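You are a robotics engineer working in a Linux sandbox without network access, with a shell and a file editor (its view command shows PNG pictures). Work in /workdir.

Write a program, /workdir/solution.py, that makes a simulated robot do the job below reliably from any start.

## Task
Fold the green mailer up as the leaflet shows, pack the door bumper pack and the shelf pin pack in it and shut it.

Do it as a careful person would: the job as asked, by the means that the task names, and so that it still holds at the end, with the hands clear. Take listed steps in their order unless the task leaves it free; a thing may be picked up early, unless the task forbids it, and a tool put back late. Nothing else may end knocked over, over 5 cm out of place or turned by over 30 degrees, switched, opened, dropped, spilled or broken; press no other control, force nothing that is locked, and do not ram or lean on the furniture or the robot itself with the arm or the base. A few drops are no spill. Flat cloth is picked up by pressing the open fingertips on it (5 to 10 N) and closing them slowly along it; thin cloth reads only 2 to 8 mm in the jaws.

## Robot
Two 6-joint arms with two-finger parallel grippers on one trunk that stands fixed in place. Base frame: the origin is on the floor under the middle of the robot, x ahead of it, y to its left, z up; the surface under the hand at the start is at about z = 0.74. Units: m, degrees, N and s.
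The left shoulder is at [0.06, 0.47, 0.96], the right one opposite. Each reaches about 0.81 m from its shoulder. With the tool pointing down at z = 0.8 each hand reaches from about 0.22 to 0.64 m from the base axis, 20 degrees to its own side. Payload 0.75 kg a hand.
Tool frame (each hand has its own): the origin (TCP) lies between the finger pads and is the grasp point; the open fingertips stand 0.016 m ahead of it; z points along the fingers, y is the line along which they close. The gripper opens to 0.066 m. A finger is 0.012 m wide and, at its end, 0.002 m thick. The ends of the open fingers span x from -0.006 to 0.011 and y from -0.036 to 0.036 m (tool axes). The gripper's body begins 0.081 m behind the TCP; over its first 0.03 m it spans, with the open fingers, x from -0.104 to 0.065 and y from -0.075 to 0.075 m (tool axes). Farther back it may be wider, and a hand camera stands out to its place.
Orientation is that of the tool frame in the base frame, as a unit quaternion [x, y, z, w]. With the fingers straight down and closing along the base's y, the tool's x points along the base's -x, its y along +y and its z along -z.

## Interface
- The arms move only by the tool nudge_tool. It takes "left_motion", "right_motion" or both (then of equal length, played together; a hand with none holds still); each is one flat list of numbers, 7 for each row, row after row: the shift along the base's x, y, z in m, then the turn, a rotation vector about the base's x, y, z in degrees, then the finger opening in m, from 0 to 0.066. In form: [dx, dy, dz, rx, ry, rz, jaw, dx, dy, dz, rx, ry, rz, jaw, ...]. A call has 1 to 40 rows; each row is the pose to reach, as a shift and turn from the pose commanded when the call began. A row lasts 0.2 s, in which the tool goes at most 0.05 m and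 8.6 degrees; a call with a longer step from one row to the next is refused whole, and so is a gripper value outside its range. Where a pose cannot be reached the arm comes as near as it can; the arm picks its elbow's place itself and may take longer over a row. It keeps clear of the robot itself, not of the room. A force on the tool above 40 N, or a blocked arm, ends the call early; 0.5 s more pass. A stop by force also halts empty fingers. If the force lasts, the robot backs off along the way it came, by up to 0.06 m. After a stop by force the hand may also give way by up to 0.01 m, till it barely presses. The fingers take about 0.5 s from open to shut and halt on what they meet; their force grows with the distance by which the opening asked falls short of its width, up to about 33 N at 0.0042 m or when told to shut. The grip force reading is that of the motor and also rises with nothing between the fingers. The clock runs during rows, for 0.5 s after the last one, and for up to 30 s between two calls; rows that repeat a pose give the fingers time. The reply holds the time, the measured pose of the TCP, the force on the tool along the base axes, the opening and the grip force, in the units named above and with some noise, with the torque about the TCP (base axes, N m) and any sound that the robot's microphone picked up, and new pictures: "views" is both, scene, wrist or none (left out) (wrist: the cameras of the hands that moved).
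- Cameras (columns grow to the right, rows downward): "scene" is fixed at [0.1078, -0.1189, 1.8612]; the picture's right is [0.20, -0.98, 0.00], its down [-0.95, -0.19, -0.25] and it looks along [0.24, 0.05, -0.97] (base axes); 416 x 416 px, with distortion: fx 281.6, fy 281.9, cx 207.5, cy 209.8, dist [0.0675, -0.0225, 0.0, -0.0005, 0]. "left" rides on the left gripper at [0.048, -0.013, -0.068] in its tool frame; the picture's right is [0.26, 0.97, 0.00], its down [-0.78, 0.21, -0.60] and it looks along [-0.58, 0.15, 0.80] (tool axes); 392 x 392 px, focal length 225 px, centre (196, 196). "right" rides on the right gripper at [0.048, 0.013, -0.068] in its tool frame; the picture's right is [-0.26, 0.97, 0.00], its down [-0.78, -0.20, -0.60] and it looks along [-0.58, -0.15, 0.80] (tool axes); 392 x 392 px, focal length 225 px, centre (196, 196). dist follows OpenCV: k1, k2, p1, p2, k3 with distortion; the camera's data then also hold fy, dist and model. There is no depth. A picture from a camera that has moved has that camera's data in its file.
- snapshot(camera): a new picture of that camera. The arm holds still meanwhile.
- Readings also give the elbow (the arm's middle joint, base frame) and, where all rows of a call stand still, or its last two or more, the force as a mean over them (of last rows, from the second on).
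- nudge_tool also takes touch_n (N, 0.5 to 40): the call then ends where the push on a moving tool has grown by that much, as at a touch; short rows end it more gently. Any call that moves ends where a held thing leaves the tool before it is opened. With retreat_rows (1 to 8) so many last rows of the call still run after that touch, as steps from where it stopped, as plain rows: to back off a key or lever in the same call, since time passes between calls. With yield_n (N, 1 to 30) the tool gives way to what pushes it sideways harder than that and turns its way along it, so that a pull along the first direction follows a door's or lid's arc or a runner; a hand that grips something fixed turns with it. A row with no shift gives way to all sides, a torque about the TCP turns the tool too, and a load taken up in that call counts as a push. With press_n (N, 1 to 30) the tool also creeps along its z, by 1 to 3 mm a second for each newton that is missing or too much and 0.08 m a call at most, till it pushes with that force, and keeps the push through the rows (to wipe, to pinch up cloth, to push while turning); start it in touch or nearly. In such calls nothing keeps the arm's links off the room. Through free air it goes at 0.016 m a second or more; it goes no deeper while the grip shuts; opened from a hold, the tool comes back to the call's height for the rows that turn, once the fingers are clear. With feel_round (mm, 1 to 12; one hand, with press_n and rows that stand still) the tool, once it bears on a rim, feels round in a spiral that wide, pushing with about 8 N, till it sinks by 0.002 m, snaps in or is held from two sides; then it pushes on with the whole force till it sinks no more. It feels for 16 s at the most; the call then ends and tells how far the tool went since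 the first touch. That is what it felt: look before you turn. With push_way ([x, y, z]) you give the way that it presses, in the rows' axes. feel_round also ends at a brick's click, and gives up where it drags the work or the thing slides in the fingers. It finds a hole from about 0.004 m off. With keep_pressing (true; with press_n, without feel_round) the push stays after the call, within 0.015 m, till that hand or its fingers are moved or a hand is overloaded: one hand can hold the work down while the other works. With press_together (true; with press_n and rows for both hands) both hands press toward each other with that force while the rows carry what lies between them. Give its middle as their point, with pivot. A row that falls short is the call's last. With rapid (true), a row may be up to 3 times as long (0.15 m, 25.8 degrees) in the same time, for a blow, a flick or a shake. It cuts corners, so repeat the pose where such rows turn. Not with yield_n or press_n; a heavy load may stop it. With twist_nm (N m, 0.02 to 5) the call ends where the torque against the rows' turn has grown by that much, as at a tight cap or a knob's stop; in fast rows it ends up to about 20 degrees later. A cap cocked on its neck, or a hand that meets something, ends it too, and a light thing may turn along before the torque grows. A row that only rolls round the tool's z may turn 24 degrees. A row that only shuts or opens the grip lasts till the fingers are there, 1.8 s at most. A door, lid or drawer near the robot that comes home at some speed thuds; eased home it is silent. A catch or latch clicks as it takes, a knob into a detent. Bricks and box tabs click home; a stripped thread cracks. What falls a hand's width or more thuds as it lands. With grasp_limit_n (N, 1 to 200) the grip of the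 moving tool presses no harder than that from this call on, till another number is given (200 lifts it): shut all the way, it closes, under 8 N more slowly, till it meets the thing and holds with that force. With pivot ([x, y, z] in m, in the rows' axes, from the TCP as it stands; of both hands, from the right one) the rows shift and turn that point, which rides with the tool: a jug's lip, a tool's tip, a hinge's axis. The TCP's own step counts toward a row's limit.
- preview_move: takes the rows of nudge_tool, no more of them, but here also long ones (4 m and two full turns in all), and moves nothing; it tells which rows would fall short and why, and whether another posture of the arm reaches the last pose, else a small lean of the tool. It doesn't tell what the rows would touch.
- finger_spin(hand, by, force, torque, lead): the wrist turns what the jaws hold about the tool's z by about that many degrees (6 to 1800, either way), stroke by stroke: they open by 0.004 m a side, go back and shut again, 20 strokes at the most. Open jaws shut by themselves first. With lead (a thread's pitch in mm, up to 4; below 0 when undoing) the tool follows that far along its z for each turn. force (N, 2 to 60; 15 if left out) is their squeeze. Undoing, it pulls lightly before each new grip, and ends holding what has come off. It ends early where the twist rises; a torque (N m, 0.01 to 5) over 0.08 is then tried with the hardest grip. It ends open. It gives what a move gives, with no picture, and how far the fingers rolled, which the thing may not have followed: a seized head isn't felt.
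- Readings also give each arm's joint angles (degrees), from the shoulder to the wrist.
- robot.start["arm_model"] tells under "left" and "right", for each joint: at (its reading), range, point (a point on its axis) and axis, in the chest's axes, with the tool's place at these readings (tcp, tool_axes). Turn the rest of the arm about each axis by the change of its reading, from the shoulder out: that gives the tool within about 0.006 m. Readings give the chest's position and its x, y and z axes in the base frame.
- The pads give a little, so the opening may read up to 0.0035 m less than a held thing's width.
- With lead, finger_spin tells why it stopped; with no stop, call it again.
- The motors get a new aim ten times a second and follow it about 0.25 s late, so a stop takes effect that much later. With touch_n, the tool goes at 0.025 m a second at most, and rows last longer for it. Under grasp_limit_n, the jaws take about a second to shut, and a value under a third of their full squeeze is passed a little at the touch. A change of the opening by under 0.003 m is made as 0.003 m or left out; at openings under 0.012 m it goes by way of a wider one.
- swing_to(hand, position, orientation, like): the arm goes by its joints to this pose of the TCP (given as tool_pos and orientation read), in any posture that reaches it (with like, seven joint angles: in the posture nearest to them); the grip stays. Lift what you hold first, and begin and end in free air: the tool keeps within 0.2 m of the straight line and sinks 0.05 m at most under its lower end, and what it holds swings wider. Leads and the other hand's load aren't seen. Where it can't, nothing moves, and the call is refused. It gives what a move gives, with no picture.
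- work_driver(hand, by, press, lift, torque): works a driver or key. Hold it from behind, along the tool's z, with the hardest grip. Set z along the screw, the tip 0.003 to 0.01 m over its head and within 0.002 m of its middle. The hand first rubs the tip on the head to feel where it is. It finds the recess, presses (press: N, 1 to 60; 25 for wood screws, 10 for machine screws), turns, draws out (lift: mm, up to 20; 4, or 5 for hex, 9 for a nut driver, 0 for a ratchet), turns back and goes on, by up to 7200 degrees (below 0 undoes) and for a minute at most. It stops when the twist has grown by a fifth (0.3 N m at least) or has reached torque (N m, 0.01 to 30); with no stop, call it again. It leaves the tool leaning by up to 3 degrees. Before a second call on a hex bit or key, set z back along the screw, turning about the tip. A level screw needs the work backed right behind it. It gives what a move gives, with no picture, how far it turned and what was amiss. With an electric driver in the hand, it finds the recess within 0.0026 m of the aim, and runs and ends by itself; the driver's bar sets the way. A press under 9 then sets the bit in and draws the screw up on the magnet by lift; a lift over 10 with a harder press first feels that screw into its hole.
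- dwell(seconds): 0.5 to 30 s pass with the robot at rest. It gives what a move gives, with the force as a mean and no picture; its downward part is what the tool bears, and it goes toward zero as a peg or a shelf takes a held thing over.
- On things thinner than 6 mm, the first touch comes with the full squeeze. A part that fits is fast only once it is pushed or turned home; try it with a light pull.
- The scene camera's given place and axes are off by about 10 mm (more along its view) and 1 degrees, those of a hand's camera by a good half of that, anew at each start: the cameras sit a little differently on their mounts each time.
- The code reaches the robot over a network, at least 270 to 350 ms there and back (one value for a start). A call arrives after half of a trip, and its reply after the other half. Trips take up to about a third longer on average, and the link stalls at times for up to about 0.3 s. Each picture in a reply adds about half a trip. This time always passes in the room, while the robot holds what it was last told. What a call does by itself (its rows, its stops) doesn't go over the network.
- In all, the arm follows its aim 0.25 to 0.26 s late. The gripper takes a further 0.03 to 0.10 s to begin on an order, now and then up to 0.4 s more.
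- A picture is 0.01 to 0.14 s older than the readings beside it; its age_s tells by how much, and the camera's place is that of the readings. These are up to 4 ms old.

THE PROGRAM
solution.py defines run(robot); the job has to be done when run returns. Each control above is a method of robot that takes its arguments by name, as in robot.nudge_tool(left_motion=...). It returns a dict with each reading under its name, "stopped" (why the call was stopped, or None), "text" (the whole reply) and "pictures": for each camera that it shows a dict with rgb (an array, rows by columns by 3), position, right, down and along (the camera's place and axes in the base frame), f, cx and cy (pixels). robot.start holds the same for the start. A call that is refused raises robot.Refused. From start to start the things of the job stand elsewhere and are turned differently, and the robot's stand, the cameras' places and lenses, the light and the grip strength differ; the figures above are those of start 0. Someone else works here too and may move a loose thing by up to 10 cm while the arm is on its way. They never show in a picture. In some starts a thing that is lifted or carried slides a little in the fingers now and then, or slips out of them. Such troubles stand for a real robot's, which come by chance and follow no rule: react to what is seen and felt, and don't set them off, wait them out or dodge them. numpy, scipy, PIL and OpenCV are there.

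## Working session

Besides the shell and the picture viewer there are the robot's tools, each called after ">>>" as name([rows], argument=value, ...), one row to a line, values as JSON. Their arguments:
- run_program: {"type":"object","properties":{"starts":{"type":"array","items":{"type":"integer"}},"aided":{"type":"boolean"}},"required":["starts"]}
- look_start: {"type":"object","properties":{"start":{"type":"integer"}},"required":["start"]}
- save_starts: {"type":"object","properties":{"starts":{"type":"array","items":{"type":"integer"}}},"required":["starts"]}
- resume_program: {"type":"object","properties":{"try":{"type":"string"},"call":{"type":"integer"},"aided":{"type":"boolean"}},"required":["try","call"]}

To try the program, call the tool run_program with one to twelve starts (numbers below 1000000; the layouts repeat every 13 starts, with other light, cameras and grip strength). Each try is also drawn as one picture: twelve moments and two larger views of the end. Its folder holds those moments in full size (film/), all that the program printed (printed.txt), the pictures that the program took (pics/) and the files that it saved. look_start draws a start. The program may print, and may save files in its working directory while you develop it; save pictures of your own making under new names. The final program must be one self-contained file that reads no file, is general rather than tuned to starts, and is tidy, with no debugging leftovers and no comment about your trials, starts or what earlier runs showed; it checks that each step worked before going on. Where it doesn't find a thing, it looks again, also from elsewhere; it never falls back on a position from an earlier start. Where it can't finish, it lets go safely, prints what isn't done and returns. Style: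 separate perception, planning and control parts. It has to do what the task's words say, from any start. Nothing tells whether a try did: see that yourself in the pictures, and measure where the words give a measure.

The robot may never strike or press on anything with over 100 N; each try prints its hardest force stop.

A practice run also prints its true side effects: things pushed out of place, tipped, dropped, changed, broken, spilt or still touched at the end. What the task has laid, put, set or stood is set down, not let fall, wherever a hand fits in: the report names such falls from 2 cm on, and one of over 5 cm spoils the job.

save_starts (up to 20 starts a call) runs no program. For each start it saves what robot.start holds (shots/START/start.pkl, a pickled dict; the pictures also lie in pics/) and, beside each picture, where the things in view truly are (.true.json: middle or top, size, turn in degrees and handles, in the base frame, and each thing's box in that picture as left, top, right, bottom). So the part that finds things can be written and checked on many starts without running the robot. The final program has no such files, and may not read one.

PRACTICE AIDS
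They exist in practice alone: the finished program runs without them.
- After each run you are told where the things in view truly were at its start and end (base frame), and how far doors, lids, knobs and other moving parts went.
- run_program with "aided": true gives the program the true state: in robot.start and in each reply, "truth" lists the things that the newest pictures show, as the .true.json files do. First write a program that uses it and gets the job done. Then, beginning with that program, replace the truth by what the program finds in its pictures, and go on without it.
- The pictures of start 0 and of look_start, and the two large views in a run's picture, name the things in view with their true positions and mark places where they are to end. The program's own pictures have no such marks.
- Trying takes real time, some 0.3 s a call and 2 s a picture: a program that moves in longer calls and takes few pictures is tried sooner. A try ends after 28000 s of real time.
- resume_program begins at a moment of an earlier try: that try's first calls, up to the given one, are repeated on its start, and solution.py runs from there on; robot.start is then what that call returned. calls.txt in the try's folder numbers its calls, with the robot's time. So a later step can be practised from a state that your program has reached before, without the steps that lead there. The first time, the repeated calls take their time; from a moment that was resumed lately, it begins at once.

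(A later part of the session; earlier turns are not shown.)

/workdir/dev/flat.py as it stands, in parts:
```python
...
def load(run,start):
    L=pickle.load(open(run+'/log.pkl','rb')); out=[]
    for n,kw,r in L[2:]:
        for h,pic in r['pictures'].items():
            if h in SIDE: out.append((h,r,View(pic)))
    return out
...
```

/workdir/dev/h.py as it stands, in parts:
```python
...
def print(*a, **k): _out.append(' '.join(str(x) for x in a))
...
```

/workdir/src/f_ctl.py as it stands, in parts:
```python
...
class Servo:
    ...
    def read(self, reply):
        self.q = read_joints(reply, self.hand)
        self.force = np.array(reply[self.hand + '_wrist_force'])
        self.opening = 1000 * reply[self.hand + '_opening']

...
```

```bash
cd /workdir; cat dev/mkset.py dev/ev2.py dev/df.py; python3 - <<'E'
import pickle
L=pickle.load(open('runs/050_start20/log.pkl','rb'))
for n,kw,r,i in L:
    if i==51: t=r['text']; k=t.index('reach'); print(t[max(k-300,0):k+400])
E
```

```text
# collects looks with fresh truth from runs into /tmp/set.pkl
import sys
exec(open('/workdir/dev/chk.py').read())
TN = lambda n: n + ' wall' if n.split()[-1] in ('front', 'back', 'outer', 'inner') else n.replace('tuck', 'tuck flap').replace('top', 'wall top').replace('wing', 'lid wing')
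out=[]
for pat in sys.argv[2:]:
  for run in sorted(glob.glob('/workdir/runs/%s*'%pat)):
    L=pickle.load(open(run+'/log.pkl','rb')); seen=set()
    for k in pickle.load(open(run+'/looks.pkl','rb')):
        S=[(h,p,r) for n,kw,r,i in L if i<=k['n'] and n=='snapshot' for h,p in r['pictures'].items() if h in HANDS][-k['nv']:]
        if 'true' not in k or len(S)<k['nv']: continue
        names={t['name'].replace('green mailer ','') for h,p,r in S for t in r.get('truth') or []}
        k.update(run=run.split('/')[-1],pics=[(h,p) for h,p,r in S],fresh=[n for n in CREASES if TN(n) in names])
        if k['nv']==1 or max(abs(a) for a in k['true'][3].values())>5 or not out or out[-1]['run']!=k['run']: out.append(k)
pickle.dump(out,open(sys.argv[1],'wb')); print(len(out))
# ev2.py [set] [filter expr] [v]: tracker errors on the set
import sys,os
os.environ['OMP_NUM_THREADS']=os.environ['OPENBLAS_NUM_THREADS']='1'
exec(open('/workdir/dev/chk.py').read()); cv2.setNumThreads(1)
from multiprocessing import Pool
AB = lambda n: ''.join(w[0] for w in n.split()) if ' ' in n else n
o=dict(a.split('=',1) for a in sys.argv[1:] if '=' in a); K=pickle.load(open(o.get('set','/workdir/dev/set.pkl'),'rb'))
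if 'x' in o: exec(open(o['x']).read())
def views(k):
    V=[View(p,h,q) for (h,p),q in zip(k['pics'],k['q'])]
    for v,(h,p) in zip(V,k['pics']): v.rgb=p['rgb']; v.clear*=k.get('fingers',{}).get(h,1)
    return V,{h:Calibration(h,v) for h,v in k['cal'].items()}
def one(i):
    k=K[i]; V,cals=views(k); rng=np.random.default_rng(i); g=Mailer(*k['m']); t=Mailer(*k['true']); t0=time.time()
    g=g.folded({n:g[n]+rng.normal()*1.5 for n in CREASES if abs(g[n])>1.5 and not g.fixed(n)}).folded({n:0 for n in CREASES if abs(g[n])<=1.5})
    a=k['a'][0] if k['a'] else (); a=[c if isinstance(c,list) else [dict(zip(c,x)) for x in product(*c.values())] for c in a]
    if 'shift' in o: g=search(V,cals,g.placed(*(g.place+rng.uniform(-1,1,3)*(70,70,25))))
    m,f=track(V,cals,g,a,15 if k['nv']==2 else 3); d={n:0 for n in CREASES if m[n] and not m.fixed(n)}; d['f']=f
    return i,(m.x,m.y,m.yaw,m.angles),d,time.time()-t0
if __name__=='__main__':
    I=[int(x) for x in o['i'].split(',')] if 'i' in o else [i for i,k in enumerate(K) if eval(o.get('f','1'))]
    R=Pool(2).map(one,I,1); E={}; ims=[]
    for i,m,d,dt in R:
        k=K[i]; m=Mailer(*m); t=Mailer(*k['true']); p=(m.x-t.x,m.y-t.y,m.yaw-t.yaw); e={n:m[n]-t[n] for n in k['fresh'] if n in d or abs(t[n])>2 and not t.fixed(n)}
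        for h in HANDS:
            if h+' top' in e or h+' inner' in e: e[h+' over']=sum(m[h+x]-t[h+x] for x in (' top',' inner')); e.pop(h+' top',0); e.pop(h+' inner',0)
        for n,v in [*e.items(),*zip(('x','y','yaw'),p),('f%',100*d['f'])]: E.setdefault(n.split(' ',1)[-1],[]).append(v)
        bad=' '.join('%s%+.0f(%.0f)'%(AB(n) if 'over' not in n else n[0]+'ov',v,t.angles.get(n,0)) for n,v in e.items() if abs(v)>float(o.get('lim',1))*(3 if n in('front','back','lid') else 5))
        if (bad or max(map(abs,p))>3*float(o.get('lim',1)) or 'i' in o) and 'q' not in o: print(i,k['run'][:3],k['run'][9:],k['n'],'v%d'%k['nv'],'%.1f %.1f %.1f'%p,'f%.2f'%d['f'],bad)
        if 'i' in o: V,cals=views(k); ims+=[overlay(v,v.camera(cals[v.hand]),t if 'true' in o else m) for v in V]
    print(len(R),'%.1fs'%np.mean([r[3] for r in R]),' | '.join('%s %+.1f±%.1f max %.0f'%(n,np.mean(v),np.std(v),np.abs(v).max()) for n,v in E.items()))
    if ims: sheet(ims,4 if len(ims)>2 else 2,.8 if len(ims)>2 else 1.3)
# df.py i ...: picture and difference to the painted truth (blue: painted only, yellow: seen only)
import sys; I=[int(a) for a in sys.argv[1:] if '=' not in a]
exec(open('/workdir/dev/ev2.py').read().split("if __name__")[0])
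ims=[]; z=int(o.get('z',100))
for i in I:
    k=K[i]; V,cals=views(k); t=Mailer(*(one(i)[1] if 'est' in o else k['true']))
    for v in V:
        cam=v.camera(cals[v.hand]); c=np.zeros((1176,1176),'u1'); paint_mailer(c,cam,t); c=cv2.resize(c,(392,392),interpolation=cv2.INTER_AREA)/255
        g=v.card; d=np.dstack([c*v.clear,g*v.clear,g*v.clear])*255+(1-v.clear[...,None])*(0,0,90); x,y=np.clip(cam.pixels(t.at(0,20,40)).astype(int),z,392-z); sl=np.s_[y-z:y+z,x-z:x+z]
        ims+=[cv2.resize(a[sl][::-1,::-1].astype('u1'),(392,392),interpolation=cv2.INTER_CUBIC) for a in (v.rgb[...,::-1],d)]
sheet(ims,4,float(o.get('s',.8)))
9, 0.7675]
right_orientation: [-0.648, 0.756, -0.059, -0.069]
right_wrist_force: [0.2, -0.1, 1.5]
right_ft_torque: [-0.05, 0.07, -0.02]
right_opening: 0.0659
right_grip_force: 0.1
right_joint angles: [53.5, 19.8, 0.0, 129.5, -7.4, 40.2, -21.6]
right_elbow: [0.154, -0.3429, 1.2222]
right hand out of reach, approached as far as the arm can: row 3 (row 3: the arm would meet the robot's body; short by 0.005 m and 0.0 degrees)
right joints allow a turn about the tool's z of: [0.0, -20.0]
chest position: [-0.0002, -0.0, 0.9599]
chest axes: [[1.0, 0.0, 0.0], [0.0, 1.0, 0.0], [0.0, 0.0, 1.0]]
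```

```bash
cd /workdir && python3 - <<'E'
s=open('dev/mkset.py').read()
s=s.replace("seen=set()","F=pickle.load(open(run+'/ck.pkl','rb'))['fingers']")
s=s.replace("k.update(run=","k.update(fingers=F,run=")
open('dev/mkset.py','w').write(s)
E
python3 dev/mkset.py dev/set2.pkl 050_start15 050_start25 && python3 - <<'E'
import pickle
K=pickle.load(open('/workdir/dev/set2.pkl','rb'))
print([(i,k['run'][-2:],k['n']) for i,k in enumerate(K) if k['n']>280])
E
python3 dev/df.py 18 22 set=dev/set2.pkl z=150
```

```text
65
[(18, '15', 285), (19, '15', 285), (20, '15', 288), (21, '15', 288), (22, '15', 291), (23, '15', 291), (24, '15', 307), (25, '15', 317), (26, '15', 326), (27, '15', 355), (28, '15', 355), (29, '15', 370), (30, '15', 380), (31, '15', 389), (32, '15', 418), (33, '15', 421), (34, '15', 431), (35, '15', 440), (36, '15', 462), (55, '25', 289), (56, '25', 289), (57, '25', 304), (58, '25', 319), (59, '25', 348), (60, '25', 358), (61, '25', 367), (62, '25', 389), (63, '25', 422), (64, '25', 425)]
```

View /workdir/v/m.png

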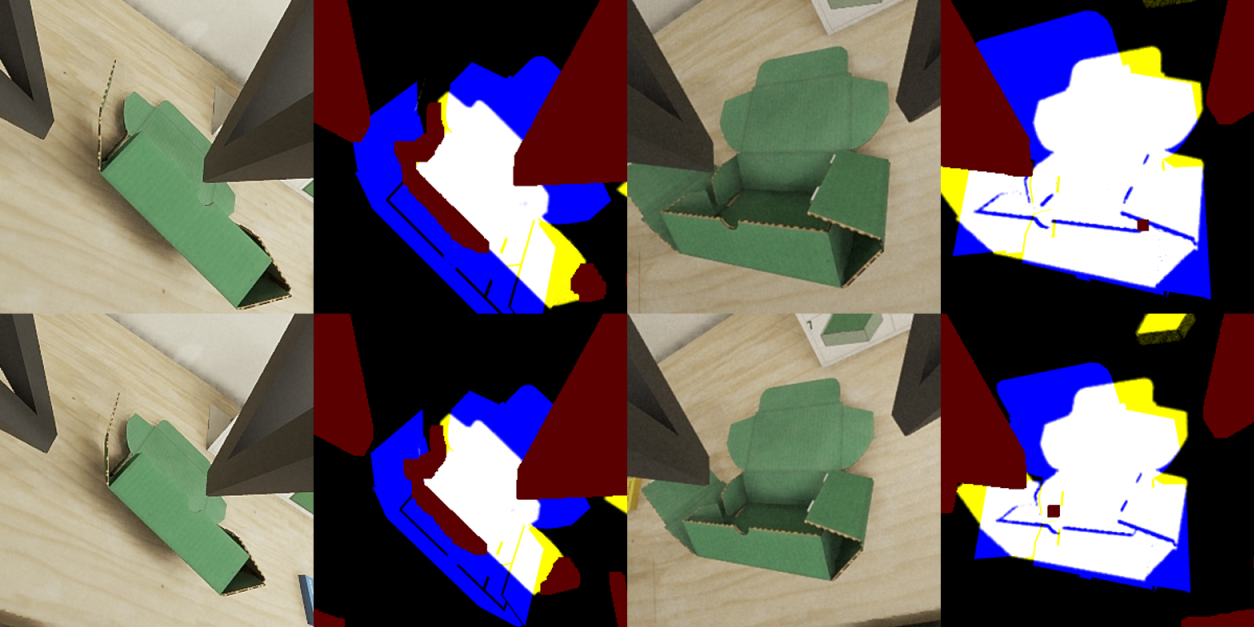

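```bash
cd /workdir; wc -l src/*.py
```

```text
   71 src/a_head.py
   91 src/b_arm.py
  161 src/c_mailer.py
  295 src/d_see.py
  313 src/e_plan.py
  228 src/f_ctl.py
  485 src/g_job.py
   12 src/h_run.py
 1656 total
```

```bash
cd /workdir; cat src/a_head.py src/b_arm.py src/c_mailer.py
```

```text
"""Folds the green mailer, packs the two packs in it and shuts it.

Lengths are in mm, angles of card and tool in degrees, joint angles in radians.
The parts: geometry, perception, planning, control, and the job itself.
"""
import re
from contextlib import suppress
from itertools import product

import cv2
import numpy as np
from scipy.ndimage import map_coordinates
from scipy.optimize import least_squares
from scipy.spatial.transform import Rotation

HANDS = ('left', 'right')
SIDE = {'left': -1.0, 'right': 1.0}
OTHER = {'left': 'right', 'right': 'left'}
TABLE = 740.0
X, Y, Z = np.eye(3)


class Trouble(Exception):
    """A step did not go as planned."""


# ======================================================================= geometry

def sind(angle):
    return np.sin(np.radians(angle))


def cosd(angle):
    return np.cos(np.radians(angle))


def wrap(angle, period=360.0):
    return (angle + period / 2) % period - period / 2


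def unit(vector):
    vector = np.asarray(vector, float)
    return vector / np.linalg.norm(vector, axis=-1, keepdims=True)


def turn(vector):
    """Rotation matrix of a rotation vector in radians."""
    angle = float(np.sqrt(np.dot(vector, vector)))
    if angle < 1e-12:
        return np.eye(3)
    x, y, z = np.asarray(vector) / angle
    cross = np.array([[0, -z, y], [z, 0, -x], [-y, x, 0]])
    return np.eye(3) + np.sin(angle) * cross + (1 - np.cos(angle)) * cross @ cross


def about(axis, angle):
    return turn(np.radians(angle) * np.asarray(axis, float))


def turn_between(start, end):
    """Rotation vector (radians, base axes) that takes one orientation to the other."""
    return Rotation.from_matrix(end @ start.T).as_rotvec()


def tool_axes(along, camera_side):
    """Tool orientation with the fingers along one direction and the camera toward another."""
    z = unit(along)
    x = unit(camera_side - z * np.dot(camera_side, z))
    return np.c_[x, np.cross(z, x), z]


SHOULDER = {'left': np.array([60.0, 470.0, 960.0]), 'right': np.array([60.0, -470.0, 960.0])}
UPPER_ARM, FOREARM, WRIST_TO_TCP, TCP_TO_TIP = np.array([60.0, 0.0, 300.0]), 300.0, 199.4, 16.0
JOINT_LOW = np.radians([-170, -100, 6, -165, 8, -170])
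JOINT_HIGH = np.radians([170, 67, 172, 165, 120, 170])
OPEN = 66.0


def arm_links(hand, q):
    """Joint axes, elbow, wrist and tool orientation at these joint angles."""
    side = SIDE[hand]
    axes = turn(side * q[0] * Z) @ turn(q[1] * Y)
    pitch = axes[:, 1]
    elbow = SHOULDER[hand] + axes @ UPPER_ARM
    axes = axes @ turn(q[2] * Y)
    forearm = axes[:, 2]
    axes = axes @ turn(side * q[3] * Z) @ turn(q[4] * Y)
    joints = np.array([side * Z, pitch, pitch, side * forearm, axes[:, 1], side * axes[:, 2]])
    return joints, elbow, elbow + FOREARM * forearm, axes @ turn(side * q[5] * Z)


def forward(hand, q):
    """Place of the TCP and orientation of the tool."""
    _, _, wrist, axes = arm_links(hand, q)
    return wrist + WRIST_TO_TCP * axes[:, 2], axes


def inverse(hand, tcp, axes, near=None):
    """Joint angles for a TCP pose (wrist bent forward, or nearest to `near`); None if too far."""
    side = SIDE[hand]
    wrist = tcp - WRIST_TO_TCP * axes[:, 2] - SHOULDER[hand]
    upper, crank = np.linalg.norm(UPPER_ARM), np.arctan2(UPPER_ARM[0], UPPER_ARM[2])
    cosine = (wrist @ wrist - upper ** 2 - FOREARM ** 2) / (2 * upper * FOREARM)
    if abs(cosine) >= 1:
        return None
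    waist, bend = np.arctan2(wrist[1], wrist[0]), np.arccos(cosine)
    lift = (np.arctan2(np.hypot(*wrist[:2]), wrist[2]) - crank
            - np.arctan2(FOREARM * np.sin(bend), upper + FOREARM * cosine))
    rest = (turn(waist * Z) @ turn((lift + bend + crank) * Y)).T @ axes
    choices = [np.array([side * waist, lift, bend + crank,
                         side * np.arctan2(way * rest[1, 2], way * rest[0, 2]),
                         way * np.arccos(np.clip(rest[2, 2], -1, 1)),
                         side * np.arctan2(way * rest[2, 1], -way * rest[2, 0])]) for way in (1, -1)]
    return choices[0] if near is None else min(choices, key=lambda q: np.abs(q - near).sum())


def jacobian(hand, q, point):
    """Motion of a point on the tool (3 rows) and turn of the tool (3 rows) by each joint."""
    joints, elbow, wrist, _ = arm_links(hand, q)
    pivots = np.array([SHOULDER[hand], SHOULDER[hand], elbow, wrist, wrist, wrist])
    return np.c_[np.cross(joints, point - pivots), joints].T


def weight_sag(hand, q):
    """How far the arm's own weight turns each soft joint."""
    joints, elbow, wrist, axes = arm_links(hand, q)
    upper, fore, along, across = (-np.cross(joints, lever)[:, 2] for lever in (
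        (elbow - SHOULDER[hand]) / 1000, (wrist - elbow) / 1000, axes[:, 2], axes[:, 0]))
    return np.radians([0, 3.9 * upper[1] + fore[1] + 0.42 * along[1], 1.7 * fore[2] + 0.03 * along[2],
                       0.48 * along[3], 0.53 * along[4], -0.28 * across[5]])


def read_joints(reply, hand):
    """Joint angles of a reply, refined by the finer reading of the tool's place."""
    q = np.radians(np.delete(reply[hand + '_joint angles'], 2))
    tcp = 1000 * np.array(reply[hand + '_tool_pos'])
    slope = jacobian(hand, q, tcp)[:3]
    return q + slope.T @ np.linalg.solve(slope @ slope.T + 2e3 * np.eye(3), tcp - forward(hand, q)[0])


class Calibration:
    """How one arm and its camera truly stand, against what the readings say."""

    def __init__(self, hand, values=None):
        self.hand = hand
        self.values = np.zeros(15) if values is None else values
        self.joints, self.base = np.radians(self.values[:6]), self.values[6:9]
        self.mount, self.tilt = self.values[9:12], np.radians(self.values[12:])

    def tip(self, q):
        """True place of the point between the fingertips, and true tool orientation."""
        tcp, axes = forward(self.hand, q + self.joints)
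        return tcp + self.base + TCP_TO_TIP * axes[:, 2], axes

    def joints_for(self, tip, axes):
        """Joint readings at which the fingertips truly stand so; None if out of reach."""
        q = inverse(self.hand, tip - TCP_TO_TIP * axes[:, 2] - self.base, axes)
        if q is None or (q - self.joints < JOINT_LOW).any() or (q - self.joints > JOINT_HIGH).any():
            return None
        return q - self.joints


CARD = 3.0


class Panel:
    """A panel of the blank: it hangs on `parent` at `crease` mm from the blank's middle, toward `out`.

    Its outline is given as (distance from the crease, place along the crease).
    """

    def __init__(self, parent, out, crease, outline):
        self.parent, self.out, self.crease = parent, out, crease
        self.along = Y if out[0] else X
        self.outline = np.array(outline, float)
        self.width = np.ptp(self.outline[self.outline[:, 0] == self.outline[:, 0].min(), 1])
        self.flat = (crease + self.outline[:, :1]) * out + self.outline[:, 1:] * self.along

    def cut_sides(self, panels):
        """The sides of the outline that are cut edges rather than creases, as pairs of corner numbers."""
        creases = [p for p in panels.values() if p.parent and self in (p, panels[p.parent])]
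        sides = [(i - 1, i) for i in range(len(self.flat))]
        return np.array([side for side in sides if not any(
            np.abs(self.flat[list(side)] @ p.out - p.crease).max() < 1 for p in creases)], int).reshape(-1, 2)


def mirrored(half):
    return half + [(out, -along) for out, along in half[::-1]]


def blank():
    panels = {
        'base': Panel(None, Y, 0.0, mirrored([(-64, 103.2), (64, 103.2)])),
        'front': Panel('base', -Y, 64.0, mirrored([(0, 100), (62.6, 100), (62.6, 10), (55.5, 7), (52.6, 0.1)])),
        'back': Panel('base', Y, 64.0, mirrored([(0, 100), (62.8, 100)])),
        'lid': Panel('back', Y, 126.8, mirrored([(0, 92), (125.1, 92)])),
        'tuck': Panel('lid', Y, 251.9, mirrored([(0, 87), (37, 87), (45, 84.7), (53, 77.5), (55.8, 68)]))}
    ear = [(0, 67.9), (57.6, 67.9), (60.4, 71), (60.4, 109), (35.1, 122.6), (0, 124.9)]
    wing = [(0, 130), (11, 132), (18, 136), (28, 144.5), (38, 156.5), (54.3, 181), (54.3, 225.5), (0, 244.6)]
    for hand in HANDS:
        out = SIDE[hand] * X
        panels.update({
            hand + ' front ear': Panel('front', out, 99.9, [(a, -b) for a, b in ear]),
            hand + ' back ear': Panel('back', out, 99.9, ear),
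            hand + ' outer': Panel('base', out, 103.2, mirrored([(0, 65.3), (63.2, 65.3)])),
            hand + ' top': Panel(hand + ' outer', out, 166.4, mirrored([(0, 61.2), (6.7, 61.2)])),
            hand + ' inner': Panel(hand + ' top', out, 173.1, mirrored([(0, 61.2), (60.9, 58)])),
            hand + ' wing': Panel('lid', out, 92.0, wing)})
    return panels


PANELS = blank()
CREASES = tuple(PANELS)[1:]
CUT_SIDES = {name: panel.cut_sides(PANELS) for name, panel in PANELS.items()}
SLOTS = [(np.array([(95, 21, 0), (99.3, 21, 0), (99.3, 47.5, 0), (95, 47.5, 0)]) * (SIDE[hand], end, 0), hand)
         for hand in HANDS for end in (-1, 1)]


def side_angles(hand, outer, over):
    """The creases of a side whose outer wall is up so far and whose inner wall is turned `over` from it."""
    return {hand + ' outer': outer, hand + ' top': over / 2, hand + ' inner': over / 2}


class Frame:
    """Where a panel is: its crease, the ways out from and along the crease, its inner face's normal."""

    def __init__(self, origin, out, along, normal):
        self.origin, self.out, self.along, self.normal = origin, out, along, normal

    def way(self, out=0.0, along=0.0, normal=0.0):
        return out * self.out + along * self.along + normal * self.normal

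    def at(self, out=0.0, along=0.0, normal=0.0):
        return self.origin + self.way(out, along, normal)

    def bent(self, angle):
        """The same frame, folded about its crease by so much more."""
        return Frame(self.origin, self.way(cosd(angle), 0, sind(angle)), self.along,
                     self.way(-sind(angle), 0, cosd(angle)))


class Mailer:
    """The mailer's place on the table and the angle of each crease (0 is flat)."""

    def __init__(self, x, y, yaw, angles=None):
        self.x, self.y, self.yaw = self.place = np.array([x, y, yaw], float)
        self.angles = dict.fromkeys(CREASES, 0.0)
        self.angles.update(angles or {})
        self.right, self.back, _ = about(Z, yaw).T
        self.poses = {'base': (np.c_[self.right, self.back, Z], self.at(up=CARD / 2))}

    def __getitem__(self, crease):
        return self.angles[crease]

    def over(self, hand):
        """How far the inner side wall is turned from the outer one."""
        return self[hand + ' top'] + self[hand + ' inner']

    def locked(self, hand):
        return self.over(hand) > 165

    def covered(self, name):
        return name.endswith('ear') and self.locked(name.split()[0])

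    def fixed(self, name):
        """Whether locked side walls hold this crease."""
        if name in ('front', 'back'):
            return all(map(self.locked, HANDS))
        return name.split()[-1] in ('ear', 'outer', 'top', 'inner') and self.locked(name.split()[0])

    def folded(self, angles):
        return Mailer(self.x, self.y, self.yaw, {**self.angles, **angles})

    def placed(self, x, y, yaw):
        return Mailer(x, y, yaw, self.angles)

    def away(self, point):
        return np.hypot(self.x - point[0], self.y - point[1])

    def off(self, place):
        """How far the mailer is from lying at that place; a degree of turn counts as 3 mm."""
        return max(self.away(place), 3 * abs(wrap(self.yaw - place[2])))

    def way(self, right=0.0, back=0.0, up=0.0):
        return right * self.right + back * self.back + up * Z

    def at(self, right=0.0, back=0.0, up=0.0):
        """A point given from the middle of the base and the table's top."""
        return np.array([self.x, self.y, TABLE]) + self.way(right, back, up)

    def pose(self, name):
        """Rotation and shift that take a panel from the flat blank's axes to its place."""
        if name not in self.poses:
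            panel = PANELS[name]
            axes, shift = self.pose(panel.parent)
            bent = axes @ about([panel.out[1], -panel.out[0], 0], self.angles[name])
            self.poses[name] = bent, shift + (axes - bent) @ panel.out * panel.crease
        return self.poses[name]

    def frame(self, name, angle=None):
        """A panel's frame, as it stands or with its own crease at the given angle."""
        panel, (axes, shift) = PANELS[name], self.pose(name)
        frame = Frame(shift + axes @ panel.out * panel.crease, axes @ panel.out, axes @ panel.along, axes[:, 2])
        return frame if angle is None else frame.bent(angle - self.angles[name])

    def corners(self, name):
        axes, shift = self.pose(name)
        return PANELS[name].flat @ axes.T + shift


class Pack:
    """One of the two packs, lying flat."""

    SIZES = {'door bumper pack': np.array([90.0, 50.0, 18.0]), 'shelf pin pack': np.array([75.0, 45.0, 18.0])}

    def __init__(self, name, x, y, yaw, floor=TABLE):
        self.name, self.size, self.foot, self.yaw = name, self.SIZES[name], np.array([x, y, floor]), yaw

    def corners(self):
        unit_box = np.array([(x, y, z) for x in (-0.5, 0.5) for y in (-0.5, 0.5) for z in (0, 1)])
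        return (unit_box * self.size) @ about(Z, self.yaw).T + self.foot
```

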